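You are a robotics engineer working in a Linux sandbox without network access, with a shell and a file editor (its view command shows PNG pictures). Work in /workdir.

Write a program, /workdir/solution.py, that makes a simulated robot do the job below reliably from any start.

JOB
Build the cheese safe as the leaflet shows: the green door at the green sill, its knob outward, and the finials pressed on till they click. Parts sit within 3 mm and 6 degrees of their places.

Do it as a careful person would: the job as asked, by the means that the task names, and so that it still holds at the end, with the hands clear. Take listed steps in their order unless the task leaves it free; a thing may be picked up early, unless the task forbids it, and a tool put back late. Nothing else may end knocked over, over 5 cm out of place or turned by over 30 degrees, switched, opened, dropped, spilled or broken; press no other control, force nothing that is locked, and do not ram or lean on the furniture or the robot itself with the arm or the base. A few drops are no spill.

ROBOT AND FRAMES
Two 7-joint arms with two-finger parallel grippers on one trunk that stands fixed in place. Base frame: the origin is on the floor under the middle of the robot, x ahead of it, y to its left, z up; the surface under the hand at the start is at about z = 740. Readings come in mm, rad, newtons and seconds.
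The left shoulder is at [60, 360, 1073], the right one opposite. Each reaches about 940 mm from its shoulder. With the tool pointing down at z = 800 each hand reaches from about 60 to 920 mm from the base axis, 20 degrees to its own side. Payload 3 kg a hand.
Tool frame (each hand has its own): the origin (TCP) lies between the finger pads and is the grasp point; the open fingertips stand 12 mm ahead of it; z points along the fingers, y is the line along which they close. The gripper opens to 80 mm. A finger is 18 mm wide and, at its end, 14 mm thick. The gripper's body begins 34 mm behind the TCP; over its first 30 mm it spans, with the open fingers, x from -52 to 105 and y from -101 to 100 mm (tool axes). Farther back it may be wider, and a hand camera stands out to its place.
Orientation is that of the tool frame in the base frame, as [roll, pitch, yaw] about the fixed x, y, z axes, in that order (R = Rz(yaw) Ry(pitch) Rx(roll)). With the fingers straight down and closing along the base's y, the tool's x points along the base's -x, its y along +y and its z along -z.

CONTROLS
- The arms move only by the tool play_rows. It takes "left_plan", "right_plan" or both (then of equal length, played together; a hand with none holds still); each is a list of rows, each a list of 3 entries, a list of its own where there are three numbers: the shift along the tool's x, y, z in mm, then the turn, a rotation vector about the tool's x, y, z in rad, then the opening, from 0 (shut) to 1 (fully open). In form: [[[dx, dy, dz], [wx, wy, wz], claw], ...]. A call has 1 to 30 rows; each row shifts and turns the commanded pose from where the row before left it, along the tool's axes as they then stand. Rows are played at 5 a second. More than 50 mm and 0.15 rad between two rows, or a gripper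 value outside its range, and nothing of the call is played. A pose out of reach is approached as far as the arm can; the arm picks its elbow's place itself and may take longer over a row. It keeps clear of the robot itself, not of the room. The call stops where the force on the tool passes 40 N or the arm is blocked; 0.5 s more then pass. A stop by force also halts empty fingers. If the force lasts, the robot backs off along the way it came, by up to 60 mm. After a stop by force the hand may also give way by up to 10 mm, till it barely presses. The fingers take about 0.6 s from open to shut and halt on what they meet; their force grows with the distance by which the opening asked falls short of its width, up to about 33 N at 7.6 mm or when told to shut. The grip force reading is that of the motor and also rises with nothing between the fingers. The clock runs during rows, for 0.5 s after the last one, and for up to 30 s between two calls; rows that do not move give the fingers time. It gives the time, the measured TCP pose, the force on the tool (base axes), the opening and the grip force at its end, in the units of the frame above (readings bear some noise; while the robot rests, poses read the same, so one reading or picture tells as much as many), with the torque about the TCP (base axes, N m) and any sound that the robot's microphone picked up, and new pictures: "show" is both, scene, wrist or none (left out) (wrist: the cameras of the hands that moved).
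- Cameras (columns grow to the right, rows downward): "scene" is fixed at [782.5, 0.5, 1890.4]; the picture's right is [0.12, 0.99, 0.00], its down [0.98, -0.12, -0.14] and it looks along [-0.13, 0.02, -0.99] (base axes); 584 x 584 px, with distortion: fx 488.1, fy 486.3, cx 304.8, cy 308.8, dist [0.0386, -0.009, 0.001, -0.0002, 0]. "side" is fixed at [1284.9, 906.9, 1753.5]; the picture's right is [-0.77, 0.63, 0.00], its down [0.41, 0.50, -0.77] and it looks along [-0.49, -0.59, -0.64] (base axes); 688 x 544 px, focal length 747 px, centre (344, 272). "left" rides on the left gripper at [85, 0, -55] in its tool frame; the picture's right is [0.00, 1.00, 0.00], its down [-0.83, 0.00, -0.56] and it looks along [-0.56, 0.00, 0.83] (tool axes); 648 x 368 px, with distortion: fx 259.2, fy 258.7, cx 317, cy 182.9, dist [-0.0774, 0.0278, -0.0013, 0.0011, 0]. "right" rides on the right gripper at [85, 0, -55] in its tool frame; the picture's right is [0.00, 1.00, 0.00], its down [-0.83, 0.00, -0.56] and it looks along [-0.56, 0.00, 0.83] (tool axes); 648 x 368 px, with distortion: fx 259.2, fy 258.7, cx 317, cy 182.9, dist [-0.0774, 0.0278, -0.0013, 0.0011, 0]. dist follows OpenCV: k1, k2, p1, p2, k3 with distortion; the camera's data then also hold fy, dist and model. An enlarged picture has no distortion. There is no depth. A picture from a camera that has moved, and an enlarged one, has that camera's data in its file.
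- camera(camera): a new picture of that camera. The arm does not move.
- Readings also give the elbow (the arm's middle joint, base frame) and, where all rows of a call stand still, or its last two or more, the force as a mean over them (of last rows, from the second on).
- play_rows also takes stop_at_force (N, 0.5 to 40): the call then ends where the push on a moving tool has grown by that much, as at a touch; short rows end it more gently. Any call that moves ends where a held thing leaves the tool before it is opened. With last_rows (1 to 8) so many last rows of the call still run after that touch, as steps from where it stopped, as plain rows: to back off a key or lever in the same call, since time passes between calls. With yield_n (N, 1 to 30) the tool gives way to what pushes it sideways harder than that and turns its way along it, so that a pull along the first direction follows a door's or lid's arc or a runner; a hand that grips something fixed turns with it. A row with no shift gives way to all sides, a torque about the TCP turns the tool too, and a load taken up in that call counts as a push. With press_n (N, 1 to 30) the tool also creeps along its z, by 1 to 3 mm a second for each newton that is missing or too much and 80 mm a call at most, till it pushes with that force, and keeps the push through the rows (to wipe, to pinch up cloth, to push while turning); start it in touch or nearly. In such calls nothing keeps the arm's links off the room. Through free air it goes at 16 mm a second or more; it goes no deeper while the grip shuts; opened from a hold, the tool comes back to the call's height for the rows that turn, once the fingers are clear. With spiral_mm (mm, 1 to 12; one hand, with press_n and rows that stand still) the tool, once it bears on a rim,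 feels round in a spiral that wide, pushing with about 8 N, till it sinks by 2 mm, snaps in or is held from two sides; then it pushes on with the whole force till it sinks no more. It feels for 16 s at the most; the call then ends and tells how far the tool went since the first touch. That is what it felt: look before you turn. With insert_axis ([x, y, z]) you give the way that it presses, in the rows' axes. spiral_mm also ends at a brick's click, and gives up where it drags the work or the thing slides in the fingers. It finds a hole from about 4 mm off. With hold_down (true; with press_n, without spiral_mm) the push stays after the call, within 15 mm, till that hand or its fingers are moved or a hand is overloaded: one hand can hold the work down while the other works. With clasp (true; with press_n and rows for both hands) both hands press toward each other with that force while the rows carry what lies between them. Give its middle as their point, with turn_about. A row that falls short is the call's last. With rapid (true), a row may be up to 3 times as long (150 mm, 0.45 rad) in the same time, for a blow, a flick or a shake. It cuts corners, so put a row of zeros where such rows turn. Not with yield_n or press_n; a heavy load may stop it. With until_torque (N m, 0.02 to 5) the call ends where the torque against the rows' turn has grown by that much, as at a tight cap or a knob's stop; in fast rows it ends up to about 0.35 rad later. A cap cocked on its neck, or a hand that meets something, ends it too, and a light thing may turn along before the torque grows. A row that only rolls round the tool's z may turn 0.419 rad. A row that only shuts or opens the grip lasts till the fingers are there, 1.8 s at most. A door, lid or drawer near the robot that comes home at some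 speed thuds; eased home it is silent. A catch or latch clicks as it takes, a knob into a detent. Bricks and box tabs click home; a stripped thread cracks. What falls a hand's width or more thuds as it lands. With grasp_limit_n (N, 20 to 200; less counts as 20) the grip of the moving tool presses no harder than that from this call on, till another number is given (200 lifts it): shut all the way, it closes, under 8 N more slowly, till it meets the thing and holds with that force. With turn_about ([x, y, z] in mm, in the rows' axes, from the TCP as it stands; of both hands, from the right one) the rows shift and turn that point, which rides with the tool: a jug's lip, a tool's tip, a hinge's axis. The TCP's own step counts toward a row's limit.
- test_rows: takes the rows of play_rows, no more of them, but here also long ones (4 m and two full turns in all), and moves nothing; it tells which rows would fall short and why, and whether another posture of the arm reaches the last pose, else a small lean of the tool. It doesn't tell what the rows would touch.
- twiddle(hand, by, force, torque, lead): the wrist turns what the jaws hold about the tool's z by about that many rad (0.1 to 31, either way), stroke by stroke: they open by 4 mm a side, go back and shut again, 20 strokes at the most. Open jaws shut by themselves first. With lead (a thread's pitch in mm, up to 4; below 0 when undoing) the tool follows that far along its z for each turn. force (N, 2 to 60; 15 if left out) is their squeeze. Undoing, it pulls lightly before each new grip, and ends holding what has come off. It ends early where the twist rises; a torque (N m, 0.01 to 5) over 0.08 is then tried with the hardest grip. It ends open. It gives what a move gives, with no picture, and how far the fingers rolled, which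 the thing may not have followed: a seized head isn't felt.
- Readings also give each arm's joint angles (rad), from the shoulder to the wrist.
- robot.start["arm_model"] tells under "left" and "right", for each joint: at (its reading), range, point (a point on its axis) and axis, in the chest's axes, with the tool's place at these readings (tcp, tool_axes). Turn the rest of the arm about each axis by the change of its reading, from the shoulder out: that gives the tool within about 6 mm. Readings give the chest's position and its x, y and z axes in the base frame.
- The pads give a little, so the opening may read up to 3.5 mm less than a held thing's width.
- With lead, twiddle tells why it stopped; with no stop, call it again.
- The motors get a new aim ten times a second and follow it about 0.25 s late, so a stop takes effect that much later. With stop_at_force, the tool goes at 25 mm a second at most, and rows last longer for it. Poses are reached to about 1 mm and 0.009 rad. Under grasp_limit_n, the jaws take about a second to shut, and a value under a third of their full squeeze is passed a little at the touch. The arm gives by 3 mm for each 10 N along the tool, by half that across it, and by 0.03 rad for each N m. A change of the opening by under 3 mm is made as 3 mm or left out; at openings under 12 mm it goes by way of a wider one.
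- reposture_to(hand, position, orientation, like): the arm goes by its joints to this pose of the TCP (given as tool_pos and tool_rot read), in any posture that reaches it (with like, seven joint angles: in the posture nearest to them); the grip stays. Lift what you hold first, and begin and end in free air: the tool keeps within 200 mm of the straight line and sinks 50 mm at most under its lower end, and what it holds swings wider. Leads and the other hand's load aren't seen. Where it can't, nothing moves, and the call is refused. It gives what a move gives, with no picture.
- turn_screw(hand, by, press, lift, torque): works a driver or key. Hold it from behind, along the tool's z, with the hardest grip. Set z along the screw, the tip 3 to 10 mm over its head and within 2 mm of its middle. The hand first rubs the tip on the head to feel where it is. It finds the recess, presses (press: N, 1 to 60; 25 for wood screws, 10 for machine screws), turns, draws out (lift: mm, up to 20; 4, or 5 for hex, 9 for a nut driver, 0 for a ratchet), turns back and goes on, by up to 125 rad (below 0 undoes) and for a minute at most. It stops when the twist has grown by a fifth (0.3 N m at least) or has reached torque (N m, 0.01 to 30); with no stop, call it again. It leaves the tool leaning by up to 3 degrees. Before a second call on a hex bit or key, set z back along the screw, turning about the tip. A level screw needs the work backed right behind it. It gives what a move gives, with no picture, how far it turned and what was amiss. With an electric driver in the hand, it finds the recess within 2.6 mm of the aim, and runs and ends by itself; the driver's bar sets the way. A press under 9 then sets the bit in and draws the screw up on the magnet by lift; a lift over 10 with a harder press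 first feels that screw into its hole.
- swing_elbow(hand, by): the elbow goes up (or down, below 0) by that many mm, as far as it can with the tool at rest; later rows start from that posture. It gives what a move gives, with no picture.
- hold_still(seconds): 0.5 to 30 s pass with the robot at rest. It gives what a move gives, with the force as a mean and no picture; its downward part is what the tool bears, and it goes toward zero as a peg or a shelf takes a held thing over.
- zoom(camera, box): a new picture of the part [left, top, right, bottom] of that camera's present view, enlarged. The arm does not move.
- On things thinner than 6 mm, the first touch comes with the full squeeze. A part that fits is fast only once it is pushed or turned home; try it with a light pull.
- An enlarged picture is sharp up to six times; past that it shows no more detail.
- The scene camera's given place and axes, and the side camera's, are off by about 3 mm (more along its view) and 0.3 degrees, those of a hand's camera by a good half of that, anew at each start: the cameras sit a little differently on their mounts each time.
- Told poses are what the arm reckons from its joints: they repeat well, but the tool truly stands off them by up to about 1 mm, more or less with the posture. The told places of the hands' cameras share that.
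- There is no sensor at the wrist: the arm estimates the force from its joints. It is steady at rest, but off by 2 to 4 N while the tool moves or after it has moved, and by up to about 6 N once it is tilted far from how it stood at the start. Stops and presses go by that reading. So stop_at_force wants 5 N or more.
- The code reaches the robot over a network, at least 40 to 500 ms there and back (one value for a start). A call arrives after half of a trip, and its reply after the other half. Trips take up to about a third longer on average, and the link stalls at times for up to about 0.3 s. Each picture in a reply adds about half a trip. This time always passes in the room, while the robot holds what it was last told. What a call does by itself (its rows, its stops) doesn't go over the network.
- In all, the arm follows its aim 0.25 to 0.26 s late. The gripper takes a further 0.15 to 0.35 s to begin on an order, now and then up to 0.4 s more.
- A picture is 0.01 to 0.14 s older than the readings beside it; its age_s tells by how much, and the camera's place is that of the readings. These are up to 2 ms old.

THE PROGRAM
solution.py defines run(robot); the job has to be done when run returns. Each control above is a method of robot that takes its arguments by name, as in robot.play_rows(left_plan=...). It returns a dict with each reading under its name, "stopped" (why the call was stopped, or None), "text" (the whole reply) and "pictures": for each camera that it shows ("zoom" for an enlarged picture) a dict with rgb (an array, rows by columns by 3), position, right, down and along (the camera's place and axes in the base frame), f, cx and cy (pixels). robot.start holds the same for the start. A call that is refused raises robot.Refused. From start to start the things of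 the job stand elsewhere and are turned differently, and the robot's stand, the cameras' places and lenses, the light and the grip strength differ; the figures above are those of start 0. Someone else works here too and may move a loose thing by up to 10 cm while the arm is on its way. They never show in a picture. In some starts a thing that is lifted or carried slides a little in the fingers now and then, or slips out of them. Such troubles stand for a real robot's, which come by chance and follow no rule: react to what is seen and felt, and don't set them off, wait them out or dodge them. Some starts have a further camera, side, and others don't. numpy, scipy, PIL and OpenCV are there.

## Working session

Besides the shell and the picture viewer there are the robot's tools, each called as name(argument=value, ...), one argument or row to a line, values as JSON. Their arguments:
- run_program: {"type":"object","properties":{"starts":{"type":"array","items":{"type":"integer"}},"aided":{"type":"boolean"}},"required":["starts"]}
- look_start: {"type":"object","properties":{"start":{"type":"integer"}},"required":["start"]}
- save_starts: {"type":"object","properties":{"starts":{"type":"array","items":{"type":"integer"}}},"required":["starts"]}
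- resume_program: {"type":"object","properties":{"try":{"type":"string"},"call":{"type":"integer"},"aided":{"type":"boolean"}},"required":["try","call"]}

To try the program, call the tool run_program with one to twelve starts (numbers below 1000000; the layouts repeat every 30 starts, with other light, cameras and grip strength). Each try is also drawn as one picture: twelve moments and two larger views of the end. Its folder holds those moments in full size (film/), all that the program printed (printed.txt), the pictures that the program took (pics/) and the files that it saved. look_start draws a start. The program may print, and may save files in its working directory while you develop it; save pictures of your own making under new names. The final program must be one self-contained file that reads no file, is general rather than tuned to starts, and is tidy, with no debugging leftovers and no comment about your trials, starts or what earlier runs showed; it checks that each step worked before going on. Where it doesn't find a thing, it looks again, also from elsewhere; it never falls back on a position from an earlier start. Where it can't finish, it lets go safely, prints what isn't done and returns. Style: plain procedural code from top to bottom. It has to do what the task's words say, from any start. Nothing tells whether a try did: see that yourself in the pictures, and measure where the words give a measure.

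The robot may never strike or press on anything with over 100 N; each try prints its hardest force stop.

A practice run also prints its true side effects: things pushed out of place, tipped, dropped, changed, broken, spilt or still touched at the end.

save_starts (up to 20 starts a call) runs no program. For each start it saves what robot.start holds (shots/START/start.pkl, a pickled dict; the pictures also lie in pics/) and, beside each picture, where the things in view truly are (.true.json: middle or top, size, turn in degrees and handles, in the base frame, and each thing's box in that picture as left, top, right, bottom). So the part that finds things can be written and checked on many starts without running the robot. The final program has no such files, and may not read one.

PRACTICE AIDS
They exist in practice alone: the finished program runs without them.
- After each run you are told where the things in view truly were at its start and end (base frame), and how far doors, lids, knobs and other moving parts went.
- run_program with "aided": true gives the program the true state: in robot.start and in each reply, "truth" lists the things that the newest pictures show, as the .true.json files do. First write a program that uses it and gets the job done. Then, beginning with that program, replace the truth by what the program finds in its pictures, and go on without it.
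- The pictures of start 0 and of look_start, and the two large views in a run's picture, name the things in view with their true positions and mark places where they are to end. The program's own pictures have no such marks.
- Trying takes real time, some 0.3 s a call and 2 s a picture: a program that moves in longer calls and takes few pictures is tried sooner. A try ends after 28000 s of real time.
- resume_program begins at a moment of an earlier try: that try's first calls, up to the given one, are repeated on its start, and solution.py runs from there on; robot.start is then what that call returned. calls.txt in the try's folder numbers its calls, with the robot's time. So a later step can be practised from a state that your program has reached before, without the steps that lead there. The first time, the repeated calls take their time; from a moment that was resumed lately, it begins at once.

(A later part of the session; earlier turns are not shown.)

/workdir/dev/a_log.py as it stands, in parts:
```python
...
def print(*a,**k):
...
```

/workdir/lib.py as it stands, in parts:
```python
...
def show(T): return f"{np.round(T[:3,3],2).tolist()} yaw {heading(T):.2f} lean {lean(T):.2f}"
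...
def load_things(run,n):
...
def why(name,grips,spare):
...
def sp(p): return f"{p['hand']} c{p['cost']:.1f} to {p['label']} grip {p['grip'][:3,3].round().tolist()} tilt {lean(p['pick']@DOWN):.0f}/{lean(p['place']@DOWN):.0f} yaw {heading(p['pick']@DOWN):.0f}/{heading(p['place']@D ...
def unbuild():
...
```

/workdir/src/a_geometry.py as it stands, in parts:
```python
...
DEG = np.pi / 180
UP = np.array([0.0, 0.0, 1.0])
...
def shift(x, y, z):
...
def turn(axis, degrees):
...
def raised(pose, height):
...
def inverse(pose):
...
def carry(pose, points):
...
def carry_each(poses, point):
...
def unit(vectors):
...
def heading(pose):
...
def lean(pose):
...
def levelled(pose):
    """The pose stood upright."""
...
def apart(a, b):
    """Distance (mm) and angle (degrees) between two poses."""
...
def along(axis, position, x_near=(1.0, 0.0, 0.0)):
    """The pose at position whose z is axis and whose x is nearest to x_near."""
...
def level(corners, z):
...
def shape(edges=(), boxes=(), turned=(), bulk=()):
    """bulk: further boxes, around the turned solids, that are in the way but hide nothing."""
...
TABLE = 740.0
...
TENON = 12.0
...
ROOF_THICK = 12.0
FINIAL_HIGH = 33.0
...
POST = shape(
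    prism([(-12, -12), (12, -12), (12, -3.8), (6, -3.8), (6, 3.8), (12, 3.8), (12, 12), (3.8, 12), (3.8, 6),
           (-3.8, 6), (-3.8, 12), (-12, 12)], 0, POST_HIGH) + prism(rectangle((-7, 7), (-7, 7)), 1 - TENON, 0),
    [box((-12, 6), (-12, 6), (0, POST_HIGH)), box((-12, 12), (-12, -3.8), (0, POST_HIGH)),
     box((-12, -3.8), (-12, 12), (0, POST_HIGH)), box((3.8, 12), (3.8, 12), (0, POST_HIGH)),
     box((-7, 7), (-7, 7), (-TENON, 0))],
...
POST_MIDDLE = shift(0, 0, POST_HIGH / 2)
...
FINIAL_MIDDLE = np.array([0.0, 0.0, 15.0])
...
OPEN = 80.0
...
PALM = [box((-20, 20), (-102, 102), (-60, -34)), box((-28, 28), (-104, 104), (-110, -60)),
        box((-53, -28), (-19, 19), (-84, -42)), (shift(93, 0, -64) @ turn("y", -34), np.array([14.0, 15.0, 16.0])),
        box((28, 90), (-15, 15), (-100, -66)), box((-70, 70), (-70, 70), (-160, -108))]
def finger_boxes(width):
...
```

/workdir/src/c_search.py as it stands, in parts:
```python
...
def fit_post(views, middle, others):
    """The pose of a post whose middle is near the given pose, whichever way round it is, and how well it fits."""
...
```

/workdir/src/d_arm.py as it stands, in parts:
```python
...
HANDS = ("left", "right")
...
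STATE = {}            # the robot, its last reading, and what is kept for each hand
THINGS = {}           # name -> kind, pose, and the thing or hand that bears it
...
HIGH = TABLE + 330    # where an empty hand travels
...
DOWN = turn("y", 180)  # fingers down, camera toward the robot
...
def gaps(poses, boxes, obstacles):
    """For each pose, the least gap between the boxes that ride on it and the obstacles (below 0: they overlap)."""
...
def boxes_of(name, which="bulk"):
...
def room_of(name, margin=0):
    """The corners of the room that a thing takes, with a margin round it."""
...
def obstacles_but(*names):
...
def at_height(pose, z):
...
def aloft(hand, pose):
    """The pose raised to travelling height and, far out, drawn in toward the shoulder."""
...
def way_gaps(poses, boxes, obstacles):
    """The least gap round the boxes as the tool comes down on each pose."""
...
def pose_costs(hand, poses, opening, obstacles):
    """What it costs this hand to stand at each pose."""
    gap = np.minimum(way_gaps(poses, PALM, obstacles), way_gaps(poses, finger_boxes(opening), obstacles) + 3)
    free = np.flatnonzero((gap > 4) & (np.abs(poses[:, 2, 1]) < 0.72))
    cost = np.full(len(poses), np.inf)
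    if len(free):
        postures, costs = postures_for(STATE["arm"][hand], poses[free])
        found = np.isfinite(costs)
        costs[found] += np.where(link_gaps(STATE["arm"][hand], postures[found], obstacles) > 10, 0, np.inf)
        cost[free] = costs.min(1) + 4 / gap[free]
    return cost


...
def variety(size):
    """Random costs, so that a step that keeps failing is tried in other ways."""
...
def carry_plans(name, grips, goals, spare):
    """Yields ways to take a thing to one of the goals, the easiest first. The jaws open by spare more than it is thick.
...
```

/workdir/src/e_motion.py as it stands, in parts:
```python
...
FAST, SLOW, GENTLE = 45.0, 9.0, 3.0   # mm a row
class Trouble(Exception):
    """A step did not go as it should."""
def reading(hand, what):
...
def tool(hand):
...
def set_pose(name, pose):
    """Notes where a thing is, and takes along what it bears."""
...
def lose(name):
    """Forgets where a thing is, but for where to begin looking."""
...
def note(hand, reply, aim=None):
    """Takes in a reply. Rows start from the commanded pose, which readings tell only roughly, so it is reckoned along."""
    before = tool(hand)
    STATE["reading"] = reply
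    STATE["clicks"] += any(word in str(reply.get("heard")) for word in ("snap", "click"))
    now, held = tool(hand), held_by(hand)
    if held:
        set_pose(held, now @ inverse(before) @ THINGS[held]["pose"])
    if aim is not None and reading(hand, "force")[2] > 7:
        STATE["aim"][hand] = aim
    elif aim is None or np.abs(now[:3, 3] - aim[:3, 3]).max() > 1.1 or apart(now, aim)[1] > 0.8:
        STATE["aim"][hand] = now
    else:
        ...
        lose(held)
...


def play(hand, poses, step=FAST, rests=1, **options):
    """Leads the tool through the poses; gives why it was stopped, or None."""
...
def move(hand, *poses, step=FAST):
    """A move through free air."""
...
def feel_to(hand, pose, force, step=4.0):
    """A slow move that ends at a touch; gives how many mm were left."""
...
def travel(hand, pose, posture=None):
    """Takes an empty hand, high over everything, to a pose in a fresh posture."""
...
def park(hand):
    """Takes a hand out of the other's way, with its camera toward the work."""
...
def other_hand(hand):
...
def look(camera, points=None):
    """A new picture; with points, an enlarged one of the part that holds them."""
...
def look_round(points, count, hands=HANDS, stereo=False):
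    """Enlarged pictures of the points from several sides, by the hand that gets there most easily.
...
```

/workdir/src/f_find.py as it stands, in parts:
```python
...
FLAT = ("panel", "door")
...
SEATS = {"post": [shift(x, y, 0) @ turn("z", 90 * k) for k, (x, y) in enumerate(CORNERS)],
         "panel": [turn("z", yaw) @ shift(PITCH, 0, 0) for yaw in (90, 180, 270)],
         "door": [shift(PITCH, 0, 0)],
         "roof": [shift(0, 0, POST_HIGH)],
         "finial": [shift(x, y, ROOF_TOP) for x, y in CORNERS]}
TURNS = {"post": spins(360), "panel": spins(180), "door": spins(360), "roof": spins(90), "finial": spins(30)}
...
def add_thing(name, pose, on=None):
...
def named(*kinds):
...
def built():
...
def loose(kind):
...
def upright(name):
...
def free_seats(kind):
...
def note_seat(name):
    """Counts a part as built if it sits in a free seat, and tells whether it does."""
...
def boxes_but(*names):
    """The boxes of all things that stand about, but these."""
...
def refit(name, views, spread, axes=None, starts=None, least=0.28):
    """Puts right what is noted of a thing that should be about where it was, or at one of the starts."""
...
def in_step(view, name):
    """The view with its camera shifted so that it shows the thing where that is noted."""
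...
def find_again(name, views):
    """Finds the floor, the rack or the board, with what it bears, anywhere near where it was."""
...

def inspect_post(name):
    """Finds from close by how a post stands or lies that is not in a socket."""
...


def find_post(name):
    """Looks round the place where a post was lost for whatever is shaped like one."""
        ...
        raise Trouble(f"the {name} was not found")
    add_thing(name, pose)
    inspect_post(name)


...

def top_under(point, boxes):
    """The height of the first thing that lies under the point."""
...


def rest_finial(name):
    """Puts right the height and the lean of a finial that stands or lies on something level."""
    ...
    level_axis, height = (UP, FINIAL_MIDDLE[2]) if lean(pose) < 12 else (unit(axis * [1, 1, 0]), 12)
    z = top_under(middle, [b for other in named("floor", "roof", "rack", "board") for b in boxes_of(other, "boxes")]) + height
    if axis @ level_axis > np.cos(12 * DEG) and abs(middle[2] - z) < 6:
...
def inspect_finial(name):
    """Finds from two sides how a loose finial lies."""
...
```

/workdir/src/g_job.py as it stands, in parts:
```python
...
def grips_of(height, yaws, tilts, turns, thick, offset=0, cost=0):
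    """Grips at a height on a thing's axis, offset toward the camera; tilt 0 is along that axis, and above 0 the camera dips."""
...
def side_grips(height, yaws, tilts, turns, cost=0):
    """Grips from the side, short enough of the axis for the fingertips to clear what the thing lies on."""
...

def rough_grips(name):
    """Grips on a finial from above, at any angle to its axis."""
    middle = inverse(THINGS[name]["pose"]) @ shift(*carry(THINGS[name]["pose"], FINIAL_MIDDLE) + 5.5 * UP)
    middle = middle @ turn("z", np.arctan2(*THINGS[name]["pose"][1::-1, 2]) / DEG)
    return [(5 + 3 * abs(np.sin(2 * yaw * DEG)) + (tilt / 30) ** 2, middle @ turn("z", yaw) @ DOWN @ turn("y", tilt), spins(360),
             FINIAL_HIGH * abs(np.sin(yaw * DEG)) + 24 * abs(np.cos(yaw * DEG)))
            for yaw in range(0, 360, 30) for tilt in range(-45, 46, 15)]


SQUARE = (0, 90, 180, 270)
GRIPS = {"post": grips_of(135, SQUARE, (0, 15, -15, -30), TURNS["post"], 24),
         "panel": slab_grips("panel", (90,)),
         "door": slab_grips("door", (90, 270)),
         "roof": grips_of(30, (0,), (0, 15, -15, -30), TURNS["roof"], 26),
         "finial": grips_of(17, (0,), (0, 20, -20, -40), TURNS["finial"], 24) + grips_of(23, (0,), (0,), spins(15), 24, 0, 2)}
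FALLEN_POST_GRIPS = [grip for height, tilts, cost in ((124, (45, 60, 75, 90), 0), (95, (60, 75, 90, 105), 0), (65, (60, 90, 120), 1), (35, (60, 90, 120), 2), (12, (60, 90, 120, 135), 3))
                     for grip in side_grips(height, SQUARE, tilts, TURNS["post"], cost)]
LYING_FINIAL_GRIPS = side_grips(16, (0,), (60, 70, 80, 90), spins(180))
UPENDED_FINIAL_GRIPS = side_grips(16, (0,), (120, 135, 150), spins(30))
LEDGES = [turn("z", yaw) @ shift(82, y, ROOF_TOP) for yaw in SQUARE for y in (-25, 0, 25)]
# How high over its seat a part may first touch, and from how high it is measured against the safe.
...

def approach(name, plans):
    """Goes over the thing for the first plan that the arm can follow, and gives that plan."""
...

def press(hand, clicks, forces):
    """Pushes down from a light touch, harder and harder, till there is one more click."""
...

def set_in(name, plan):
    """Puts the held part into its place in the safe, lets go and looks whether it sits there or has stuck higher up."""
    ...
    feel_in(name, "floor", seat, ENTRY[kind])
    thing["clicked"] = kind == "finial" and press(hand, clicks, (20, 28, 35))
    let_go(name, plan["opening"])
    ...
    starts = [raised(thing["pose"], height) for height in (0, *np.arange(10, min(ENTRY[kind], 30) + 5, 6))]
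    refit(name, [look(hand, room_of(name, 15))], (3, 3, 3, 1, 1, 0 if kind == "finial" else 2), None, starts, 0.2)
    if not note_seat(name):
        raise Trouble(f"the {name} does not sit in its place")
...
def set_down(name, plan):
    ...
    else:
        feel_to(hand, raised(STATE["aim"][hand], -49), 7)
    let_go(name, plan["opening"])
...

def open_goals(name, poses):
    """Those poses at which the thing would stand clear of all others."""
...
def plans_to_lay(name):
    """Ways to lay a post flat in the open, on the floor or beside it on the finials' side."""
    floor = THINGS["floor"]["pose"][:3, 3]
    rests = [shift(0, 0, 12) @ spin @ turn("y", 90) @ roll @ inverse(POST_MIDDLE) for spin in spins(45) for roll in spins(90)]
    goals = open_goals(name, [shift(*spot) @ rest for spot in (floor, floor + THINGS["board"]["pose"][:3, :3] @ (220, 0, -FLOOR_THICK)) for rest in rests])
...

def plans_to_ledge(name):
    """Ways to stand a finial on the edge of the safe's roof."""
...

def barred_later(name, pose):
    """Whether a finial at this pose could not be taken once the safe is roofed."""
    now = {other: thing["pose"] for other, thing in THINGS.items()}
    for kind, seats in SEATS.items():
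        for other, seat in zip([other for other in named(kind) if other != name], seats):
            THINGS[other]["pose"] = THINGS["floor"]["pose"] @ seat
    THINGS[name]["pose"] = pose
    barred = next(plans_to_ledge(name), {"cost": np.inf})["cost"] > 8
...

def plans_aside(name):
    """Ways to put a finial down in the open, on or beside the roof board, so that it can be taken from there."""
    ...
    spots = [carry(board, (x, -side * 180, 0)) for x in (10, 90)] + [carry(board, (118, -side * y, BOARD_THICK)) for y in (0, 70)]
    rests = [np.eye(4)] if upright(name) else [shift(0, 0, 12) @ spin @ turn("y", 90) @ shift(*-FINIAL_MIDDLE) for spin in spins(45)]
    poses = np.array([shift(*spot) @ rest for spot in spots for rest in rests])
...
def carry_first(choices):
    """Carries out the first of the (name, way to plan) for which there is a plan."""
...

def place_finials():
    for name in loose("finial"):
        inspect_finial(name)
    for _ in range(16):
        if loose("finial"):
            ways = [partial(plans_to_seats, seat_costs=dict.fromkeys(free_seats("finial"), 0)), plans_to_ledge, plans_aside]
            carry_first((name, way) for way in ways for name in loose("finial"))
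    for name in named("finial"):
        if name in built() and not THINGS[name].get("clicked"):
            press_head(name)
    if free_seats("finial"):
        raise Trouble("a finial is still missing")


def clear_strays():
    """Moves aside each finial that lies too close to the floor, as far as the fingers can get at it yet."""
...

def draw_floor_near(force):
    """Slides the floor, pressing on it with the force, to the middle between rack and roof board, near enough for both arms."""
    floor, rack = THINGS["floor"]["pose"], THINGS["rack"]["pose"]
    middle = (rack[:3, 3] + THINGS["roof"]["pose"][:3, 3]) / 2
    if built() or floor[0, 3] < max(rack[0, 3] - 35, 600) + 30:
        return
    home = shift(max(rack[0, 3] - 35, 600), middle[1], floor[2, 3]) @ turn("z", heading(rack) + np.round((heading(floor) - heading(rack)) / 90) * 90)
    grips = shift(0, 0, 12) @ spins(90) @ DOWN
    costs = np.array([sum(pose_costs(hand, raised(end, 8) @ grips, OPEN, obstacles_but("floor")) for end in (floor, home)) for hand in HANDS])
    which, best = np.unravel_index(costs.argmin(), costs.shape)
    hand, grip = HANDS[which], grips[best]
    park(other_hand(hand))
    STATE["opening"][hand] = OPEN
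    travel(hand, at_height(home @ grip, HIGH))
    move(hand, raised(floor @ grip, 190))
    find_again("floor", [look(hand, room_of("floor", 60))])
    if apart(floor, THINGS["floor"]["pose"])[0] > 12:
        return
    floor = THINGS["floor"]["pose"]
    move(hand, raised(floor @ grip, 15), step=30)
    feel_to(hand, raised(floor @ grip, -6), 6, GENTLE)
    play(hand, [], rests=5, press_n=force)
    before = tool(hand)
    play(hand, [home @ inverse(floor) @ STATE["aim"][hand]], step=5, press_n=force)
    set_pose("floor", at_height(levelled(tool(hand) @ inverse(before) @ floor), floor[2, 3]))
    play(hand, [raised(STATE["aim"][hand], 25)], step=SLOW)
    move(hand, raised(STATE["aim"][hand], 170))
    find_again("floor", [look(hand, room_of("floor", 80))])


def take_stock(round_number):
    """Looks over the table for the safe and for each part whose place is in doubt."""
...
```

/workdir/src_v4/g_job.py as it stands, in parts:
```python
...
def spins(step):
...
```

```bash
cd /workdir; cat > ed.py <<'E'
class F:
    def __init__(s,p): s.p='/workdir/'+p; s.s=open(s.p).read()
    def __call__(s,a,b):
        assert s.s.count(a)==1,(s.s.count(a),a)
        s.s=s.s.replace(a,b); open(s.p,'w').write(s.s); return s
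    def cut(s,a,b,new):
        i=s.s.index(a); j=s.s.index(b,i+1) if b else len(s.s); s.s=s.s[:i]+new+s.s[j:]; open(s.p,'w').write(s.s); return s
E
python - <<'E'
from ed import F
g=F('src/g_job.py'); f=F('src/f_find.py'); e=F('src/e_motion.py'); d=F('src/d_arm.py')
g.cut('def draw_floor_near','def take_stock','''def draw_floor_near(force):
    """Slides the floor, pressing on it with the force, to the middle between rack and roof board, near enough for both arms."""
    floor, rack = THINGS["floor"]["pose"], THINGS["rack"]["pose"]
    middle = (rack[:3, 3] + THINGS["roof"]["pose"][:3, 3]) / 2
    if built() or floor[0, 3] < max(rack[0, 3] - 35, 600) + 30:
        return
    home = shift(max(rack[0, 3] - 35, 600), middle[1], floor[2, 3]) @ turn("z", heading(rack) + np.round((heading(floor) - heading(rack)) / 90) * 90)
    toward = unit(carry(inverse(floor), home[:3, 3]))
    grips = np.concatenate([shift(*toward * lead + 12 * UP) @ spins(90) @ DOWN for lead in (20, 55)])
    hand, best = easiest(lambda hand: sum(pose_costs(hand, raised(end, 8) @ grips, OPEN, obstacles_but("floor")) for end in (floor, home)))
    grip = grips[best]
    STATE["opening"][hand] = 64
    travel(hand, at_height(home @ grip, HIGH))
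    move(hand, raised(floor @ grip, 190))
    find_again("floor", [look(hand, room_of("floor", 60))])
    if apart(floor, THINGS["floor"]["pose"])[0] > 12:
        return
    floor = THINGS["floor"]["pose"]
    move(hand, raised(floor @ grip, 15), step=30)
    if feel_to(hand, raised(floor @ grip, -6), 6, GENTLE) > 2:
        play(hand, [], rests=5, press_n=force)
        before = tool(hand)
        play(hand, [home @ inverse(floor) @ STATE["aim"][hand]], step=5, press_n=force)
        set_pose("floor", at_height(levelled(tool(hand) @ inverse(before) @ floor), floor[2, 3]))
    play(hand, [raised(STATE["aim"][hand], 25)], step=SLOW)
    move(hand, raised(STATE["aim"][hand], 170))
    find_again("floor", [look(hand, room_of("floor", 80))])


''')
g('''def approach(name, plans):''','''def easiest(costs_of):
    """The hand and the choice that cost least; the other hand is parked."""
    costs = np.array([costs_of(hand) for hand in HANDS])
    if not np.isfinite(costs).any():
        raise Trouble("no hand reaches there")
    which, best = np.unravel_index((costs + variety(costs.shape)).argmin(), costs.shape)
    park(HANDS[1 - which])
    return HANDS[which], best


def approach(name, plans):''')
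g.cut('def press(hand','def set_in','''def press(hand, clicks, most):
    """Pushes down from a light touch, harder and harder up to the given force, till there is one more click."""
    touch = STATE["aim"][hand]
    for depth in range(4, 36, 2):
        if STATE["clicks"] > clicks or reading(hand, "force")[2] > most or play(hand, [raised(touch, -depth)], step=1.5):
            break
        STATE["aim"][hand] = raised(touch, -depth)
    play(hand, [touch], step=GENTLE)
    return STATE["clicks"] > clicks


def press_head(name):
    """Presses a finial that sits on its pin home with the shut fingertips."""
    head, clicks = carry(THINGS[name]["pose"], [0, 0, FINIAL_HIGH + 12]), STATE["clicks"]
    poses = np.concatenate([shift(*head) @ spins(30) @ DOWN @ turn("y", tilt) for tilt in (0, 15, -15, 30)])
    hand, best = easiest(lambda hand: pose_costs(hand, poses, 0, obstacles_but(name)) + np.repeat([0, 1, 1, 3], 12))
    STATE["opening"][hand] = 0
    travel(hand, aloft(hand, poses[best]))
    move(hand, raised(poses[best], 40), raised(poses[best], 15), step=25)
    feel_to(hand, raised(poses[best], -4), 6, GENTLE)
    THINGS[name]["clicked"] = press(hand, clicks, 40)
    move(hand, raised(STATE["aim"][hand], 30), step=SLOW)
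    if not THINGS[name]["clicked"]:
        raise Trouble(f"the {name} did not click")


''')
g('press(hand, clicks, (20, 28, 35))','press(hand, clicks, 30)')
e('''    if aim is not None and reading(hand, "force")[2] > 7:
        STATE["aim"][hand] = aim
    elif aim is None or''','''    if aim is None or''')
g.cut('def place_finials','def clear_strays','''def place_finials():
    for name in loose("finial"):
        inspect_finial(name)
    for _ in range(16):
        for name in named("finial"):
            if name in built() and not THINGS[name].get("clicked"):
                press_head(name)
        if not free_seats("finial"):
            return
        ways = [partial(plans_to_seats, seat_costs=dict.fromkeys(free_seats("finial"), 0)), plans_to_ledge, plans_aside]
        carry_first((name, way) for way in ways for name in loose("finial"))
    raise Trouble("the finials would not all go on")


''')
g('grips_of(30, (0,), (0, 15, -15, -30), TURNS["roof"], 26)','grips_of(32, (0,), (0, 15, -15, -30), TURNS["roof"], 26)')
g('''    refit(name, [look(hand, room_of(name, 15))], (3, 3, 3, 1, 1, 0 if kind == "finial" else 2), None, starts, 0.2)
''','''    views = [look(hand, room_of(name, 15))] + ([in_step(look(other_hand(hand), room_of(name, 60)), "floor")] if kind in FLAT else [])
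    refit(name, views, (3, 3, 3, 1, 1, 0 if kind == "finial" else 2), None, starts, 0.2)
''')
g.cut('FALLEN_POST_GRIPS =','LYING_FINIAL_GRIPS =','''FALLEN_POST_GRIPS = [grip for height, tilts, cost in (
    (137, (45, 60, 70, 80, 90), 0.5), (122, (45, 60, 70, 80, 90), 0), (95, (60, 75, 90, 105), 0), (65, (60, 90, 120), 1),
    (35, (60, 90, 105, 120), 2), (14, (90, 100, 110, 120, 135), 3), (2, (90, 100, 110, 120, 135), 4))
    for grip in side_grips(height, SQUARE, tilts, TURNS["post"], cost)]
''')
g.cut('def rough_grips','SQUARE =','''def rough_grips(name):
    """Grips on a finial from above, at any angle to its axis."""
    pose = THINGS[name]["pose"]
    middle = inverse(pose) @ along(UP, carry(pose, FINIAL_MIDDLE), pose[:3, 2])
    return [(height + 3 * abs(np.sin(2 * yaw * DEG)) + (tilt / 30) ** 2, middle @ shift(0, 0, height) @ turn("z", yaw) @ DOWN @ turn("y", tilt),
             spins(360), FINIAL_HIGH * abs(np.sin(yaw * DEG)) + 24 * abs(np.cos(yaw * DEG)))
            for height in (5, 9) for yaw in range(0, 360, 30) for tilt in range(-45, 46, 15)]


''')
g('else [shift(0, 0, 12) @ spin @ turn("y", 90) @ shift(*-FINIAL_MIDDLE)','else [shift(0, 0, 16) @ spin @ turn("y", 90) @ shift(*-FINIAL_MIDDLE)')
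g('raised(STATE["aim"][hand], -49), 7)','raised(STATE["aim"][hand], -53), 7)')
g('rests = [shift(0, 0, 12) @ spin @ turn("y", 90) @ roll','rests = [shift(0, 0, 16) @ spin @ turn("y", 90) @ roll')
d('''    free = np.flatnonzero((gap > 4) & (np.abs(poses[:, 2, 1]) < 0.72))''','''    free = np.flatnonzero((gap > np.clip(5 - STATE["setbacks"], 1, 4)) & (np.abs(poses[:, 2, 1]) < 0.72))''')
f.cut('def inspect_post','def find_post','''def top_under(point):
    """The height of the floor, the roof, the rack, the board or the table under the point."""
    boxes = [b for name in named("floor", "roof", "rack", "board") for b in boxes_of(name, "boxes")]
    for z in np.arange(point[2], TABLE, -0.5):
        if any((np.abs(carry(inverse(pose), [point[0], point[1], z])) <= half).all() for pose, half in boxes):
            return z
    return TABLE


def at_rest(pose):
    """A post's pose with its height and lean put right, if it stands or lies on something level."""
    if lean(pose) < 3:
        return levelled(pose)
    middle = pose @ POST_MIDDLE
    z = max(top_under(carry(pose, (0, 0, height))) for height in (10, 70, 130)) + 12
    lying = along(middle[:3, 2] * [1, 1, 0], (middle[0, 3], middle[1, 3], z), UP) @ spins(90)
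    nearest = min(lying, key=lambda flat: apart(flat, middle)[1])
    return nearest @ inverse(POST_MIDDLE) if abs(lean(pose) - 90) < 3 and max(apart(nearest, middle)) < 12 else pose


def inspect_post(name, earlier=()):
    """Finds from close by how a post stands or lies."""
    views = [*earlier, *look_round(room_of(name, 20), 3)]
    pose, support = fit_post(views, THINGS[name]["pose"] @ POST_MIDDLE, boxes_but(name))
    if support < 0.25:
        lose(name)
        raise Trouble(f"the {name} is not where it was")
    THINGS[name].update(pose=at_rest(pose), read=True)
    note_seat(name)


''')
f('''    add_thing(name, pose)
    inspect_post(name)''','''    add_thing(name, pose)
    inspect_post(name, views[::3])''')
f.cut('def top_under(point, boxes)','def rest_finial','')
f('''top_under(middle, [b for other in named("floor", "roof", "rack", "board") for b in boxes_of(other, "boxes")])''','top_under(middle)')
E
python - <<'E'
from lib import *
load_things('025_start6',3); n='finial 2'; t=time.time()
print([sp(p) for p in islice(plans_aside(n),2)],time.time()-t)
unbuild()
print([sp(p) for p in islice(plans_aside(n),2)],time.time()-t)
load_things('025_start0',3); n='post 3'; THINGS[n]['pose']=at_rest(THINGS[n]['pose']); print(show(THINGS[n]['pose']))
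for w in (plans_to_stand,plans_to_lay):
    t=time.time(); print([sp(p) for p in islice(w(n),3)],time.time()-t)
for r in why(n,FALLEN_POST_GRIPS,12):
    if r[3]>-3: print(r)
E
```

```text
[] 11.052934169769287
['left c7.5 to None grip [-3.0, -0.0, 11.0] tilt 30/23 yaw -91/-90 at [699.0, 537.0, 759.0]', 'left c7.6 to None grip [-3.0, -0.0, 11.0] tilt 30/23 yaw -91/-135 at [622.0, 531.0, 759.0]'] 24.432076930999756
[686.58, -173.35, 779.64] yaw 175.31 lean 90.00
[] 0.8629276752471924
[] 0.8001277446746826
(30, 85, [-6.0, 0.0, 35.0], 0, -7, 13, [inf, inf])
(30, -95, [-6.0, 0.0, 35.0], 0, -7, 13, [inf, inf])
(10, 85, [-6.0, 0.0, 14.0], 4, 7, 25, [inf, 0.9])
(20, 85, [-6.0, 0.0, 14.0], 9, 8, 23, [inf, 0.5])
(30, 85, [-6.0, 0.0, 14.0], 10, 8, 20, [inf, inf])
(10, -95, [-6.0, 0.0, 14.0], 4, 7, 25, [inf, inf])
(20, -95, [-6.0, 0.0, 14.0], 9, 8, 23, [inf, inf])
(30, -95, [-6.0, 0.0, 14.0], 9, 8, 20, [inf, inf])
(0, 85, [-6.0, 0.0, 2.0], 3, 7, 27, [inf, inf])
(10, 85, [-6.0, 0.0, 2.0], 8, 6, 27, [inf, 0.5])
(20, 85, [-6.0, 0.0, 2.0], 10, 5, 27, [inf, 0.5])
(30, 85, [-6.0, 0.0, 2.0], -2, 7, 26, [inf, inf])
(0, -95, [-6.0, 0.0, 2.0], 3, 7, 27, [inf, inf])
(10, -95, [-6.0, 0.0, 2.0], 9, 6, 27, [inf, inf])
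(20, -95, [-6.0, 0.0, 2.0], 8, 5, 27, [inf, inf])
(30, -95, [-6.0, 0.0, 2.0], -2, 7, 26, [inf, inf])
```

```bash
cd /workdir; python - <<'E'
from lib import *
import lib
load_things('025_start0',3); n='post 3'; THINGS[n]['pose']=at_rest(THINGS[n]['pose'])
_cp=carry_plans
def cp(name,grips,goals,spare):
    print('goals',len(goals)); 
    for g in grips:
        P=THINGS[name]['pose']@g[2]@g[1]
        c=pose_costs('right',P,36,obstacles_but(name))
        if np.isfinite(c).any():
            pl=np.concatenate([goal@g[2]@g[1] for _,goal,_ in goals]); ob=obstacles_but(name)
            print(g[1][:3,3].round(),c, np.isfinite(pose_costs('right',pl,36,ob)).sum(), way_gaps(pl,PALM,ob).max(),way_gaps(pl,finger_boxes(36),ob).max())
    return _cp(name,grips,goals,spare)
lib.carry_plans=cp
_wp=with_paths
def wp(name,o):
    r=_wp(name,o); print('paths',len(o),len(r)); return r
lib.with_paths=wp
print([sp(p) for p in islice(lib.plans_to_lay(n),3)])
E
```

```text
goals 44
[-6.  0. 14.] [0.92194246] 0 30.0 8.119473379016425
[-6.  0. 14.] [0.4831314] 0 30.0 7.145507274236474
[-6.  0.  2.] [0.49748641] 0 30.0 8.11947338182466
[-6.  0.  2.] [0.52838653] 0 30.0 7.145507277044709
[]
```

```bash
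cd /workdir; python - <<'E'
from ed import F
g=F('src/g_job.py'); f=F('src/f_find.py')
f.cut('def top_under','def at_rest','''def top_under(points):
    """The height of the floor, the roof, the rack, the board or the table under each point."""
    tops = np.full(np.shape(points)[:-1], TABLE)
    for pose, half in [b for name in named("floor", "roof", "rack", "board") for b in boxes_of(name, "boxes")]:
        local = carry(inverse(pose), points)
        tops = np.where((np.abs(local[..., :2]) < half[:2]).all(-1) & (local[..., 2] > 0), np.maximum(tops, pose[2, 3] + half[2]), tops)
    return tops


''')
f('''max(top_under(carry(pose, (0, 0, height))) for height in (10, 70, 130)) + 12''','''top_under(carry(pose, [(0, 0, 10), (0, 0, 70), (0, 0, 130)])).max() + 12''')
g.cut('def open_goals','def plans_to_ledge','''def supposing(poses, question):
    """The answer to the question if things were at these poses."""
    now = {name: THINGS[name]["pose"] for name in poses}
    for name, pose in poses.items():
        THINGS[name]["pose"] = pose
    answer = question()
    for name, pose in now.items():
        THINGS[name]["pose"] = pose
    return answer


def open_goals(name, poses, near):
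    """Those poses at which a post is clear of all other things, the ones near the point at less cost."""
    room = gaps(raised(np.array(poses), 26), POST["bulk"], obstacles_but(name))
    return [(np.linalg.norm(pose[:3, 3] - near) / 150, pose, None) for gap, pose in zip(room, poses) if gap > 20]


def plans_to_stand(name):
    """Ways to stand a post on its tenon, on the floor or on the roof, where it can be taken by its top."""
    floor, roof = THINGS["floor"]["pose"], THINGS["roof"]["pose"]
    spots = [floor[:3, 3], *carry_each(floor @ spins(90), (70, 0, 0)), *carry_each(roof @ spins(90), (70, 0, ROOF_THICK))]
    goals = open_goals(name, [shift(*spot + TENON * UP) @ spin for spot in spots for spin in spins(30)], floor[:3, 3])
    return carry_plans(name, GRIPS["post"] if upright(name) else FALLEN_POST_GRIPS, goals, 14)


def plans_to_lay(name):
    """Ways to lay a post flat, between the board and the rack or on the finials' side of them, so that it can be stood up from there."""
    board, pose = THINGS["board"]["pose"], THINGS[name]["pose"]
    rack_y = carry(inverse(board), THINGS["rack"]["pose"][:3, 3])[1]
    spots = carry(board, [(x, y, 100) for x in range(-90, 240, 46) for y in np.linspace(0, rack_y, 13)])
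    spots[:, 2] = top_under(spots)
    ways = [shift(*spot + 16 * UP) @ spin for spot in spots for spin in spins(45)]
    ways = [way for way in ways if np.ptp(top_under(carry(way, [(x, y, 30) for x in (-40, 0, 40) for y in (-14, 14)]))) < 1]
    rolls = turn("y", 90) @ spins(90) @ inverse(POST_MIDDLE)
    goals = open_goals(name, [way @ roll for way in ways for roll in rolls], pose[:3, 3])
    goals = [goals[k] for k in STATE["dice"].permutation(len(goals))[:500]]
    for plan in islice(carry_plans(name, FALLEN_POST_GRIPS, goals, 12), 20):
        if supposing({name: plan["place"] @ inverse(plan["grip"])}, lambda: next(plans_to_stand(name), None)):
            yield plan


''')
g.cut('def barred_later','def plans_aside','''def barred_later(name, pose):
    """Whether a finial at this pose could not be taken once the safe is roofed."""
    roofed = {other: THINGS["floor"]["pose"] @ seat for kind in SEATS for other, seat in zip(named(kind), SEATS[kind])}
    return supposing({**roofed, name: pose}, lambda: next(plans_to_ledge(name), {"cost": np.inf})["cost"] > 8)


''')
E
cat > t33.py <<'E'
from lib import *
import sys
load_things('025_start0',3); n='post 3'; THINGS[n]['pose']=at_rest(THINGS[n]['pose'])
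for w in (plans_to_stand,plans_to_lay):
    t=time.time(); print([sp(p) for p in islice(w(n),2)],time.time()-t)
E
python t33.py
```

```text
[] 1.0812835693359375
[] 7.100525856018066
```

```bash
cd /workdir && rm -rf src_v5 && cp -r src src_v5 && wc -l src/*.py && cat build.sh && cat t33.py && cat lib.py
```

```text
  230 src/a_geometry.py
  216 src/b_vision.py
  204 src/c_search.py
  229 src/d_arm.py
  223 src/e_motion.py
  283 src/f_find.py
  492 src/g_job.py
 1877 total
#!/bin/bash
# build.sh [dev files...]
cd /workdir; cat src/*.py > solution.py; for f in "$@"; do cat dev/$f*.py >> solution.py; done; python -m py_compile solution.py && wc -l solution.py
from lib import *
import sys
load_things('025_start0',3); n='post 3'; THINGS[n]['pose']=at_rest(THINGS[n]['pose'])
for w in (plans_to_stand,plans_to_lay):
    t=time.time(); print([sp(p) for p in islice(w(n),2)],time.time()-t)
import glob,pickle,json,time
for _f in sorted(glob.glob('/workdir/src/*.py')): exec(compile(open(_f).read(),_f,'exec'))
from PIL import Image
def L(f): return pickle.load(open(f,'rb'))
def draw(view,items,scale=1,others=()):
    im=cv2.resize(np.clip(view['rgb'],0,255).astype(np.uint8),None,fx=scale,fy=scale,interpolation=cv2.INTER_CUBIC)
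    for (m,T),col in zip(items,[(0,255,255),(255,0,255),(255,255,255),(0,0,255)]*9):
        P,_=edge_points(view,m,T,others,1500)
        for u in project(view,P): cv2.circle(im,tuple(np.rint((u*scale-.5)*8).astype(int)),6,col,-1,cv2.LINE_AA,3)
    return im
def tile(ims,out,cols):
    w=max(i.shape[1] for i in ims);h=max(i.shape[0] for i in ims)
    W=Image.new('RGB',(cols*w,(len(ims)+cols-1)//cols*h))
    for k,i in enumerate(ims): W.paste(Image.fromarray(i),(k%cols*w,k//cols*h))
    W.save(out)
def show(T): return f"{np.round(T[:3,3],2).tolist()} yaw {heading(T):.2f} lean {lean(T):.2f}"
def runs(n): return sorted(glob.glob(f"/workdir/runs/{n}" if "_" in str(n) else f"/workdir/runs/{int(n):03d}_*"))[0]+"/"
def picture(d,tag):
    if isinstance(tag,int): tag=[f.split('/')[-1][:-5] for f in sorted(glob.glob(d+'pics/*.json'),key=lambda f:int(f.split('/')[-1].split('_')[0])) if '/000_' not in f and 'true' not in f][tag]
    p=json.load(open(d+'pics/'+tag+'.json')); p['rgb']=np.array(Image.open(d+'pics/'+tag+'.png').convert('RGB')); return p
def loadfit(n,k):
    d=runs(n); f=dict(L(d+'fits.pkl')[k])
    f['views']=[dict(v,rgb=as_view(picture(d,v['tag']))['rgb']) for v in f['views']]
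    if isinstance(f['model'],str): f['model']=SHAPES[f['model']]
    return f
def load_things(run,n):
    T,arm=L(runs(run)+f'things{n}.pkl'); THINGS.clear(); THINGS.update(T)
    STATE.update(arm=arm,dice=np.random.default_rng(0),setbacks=0)
def why(name,grips,spare):
    ob=obstacles_but(name); out=[]
    for c,g,turns,thick in grips:
        for P in THINGS[name]['pose']@turns@g:
            if abs(P[2,1])>.72 or P[2,2]>0.2: continue
            P=P[None]; out.append((round(lean(P[0]@DOWN)),round(heading(P[0]@DOWN)),g[:3,3].round().tolist(),round(way_gaps(P,PALM,ob)[0]),round(way_gaps(P,finger_boxes(thick+spare),ob)[0]),round(way_gaps(P,PALM,boxes_of(name))[0]),[round(float(pose_costs(h,P,thick+spare,ob)[0]),1) for h in HANDS]))
    return out
def sp(p): return f"{p['hand']} c{p['cost']:.1f} to {p['label']} grip {p['grip'][:3,3].round().tolist()} tilt {lean(p['pick']@DOWN):.0f}/{lean(p['place']@DOWN):.0f} yaw {heading(p['pick']@DOWN):.0f}/{heading(p['place']@DOWN):.0f} at {p['place'][:3,3].round().tolist()}"
def unbuild():
    for k,x in enumerate(RACK_SLOTS,1):
        add_thing(f"post {k}",THINGS['rack']['pose']@shift(x,100,26),'rack'); add_thing(f"panel {k}" if k<4 else 'door',THINGS['rack']['pose']@shift(x,-40,12),'rack')
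    add_thing('roof',THINGS['board']['pose']@shift(-30,0,22),'board')
    for n in named('finial'):
        if n in built(): del THINGS[n]
```

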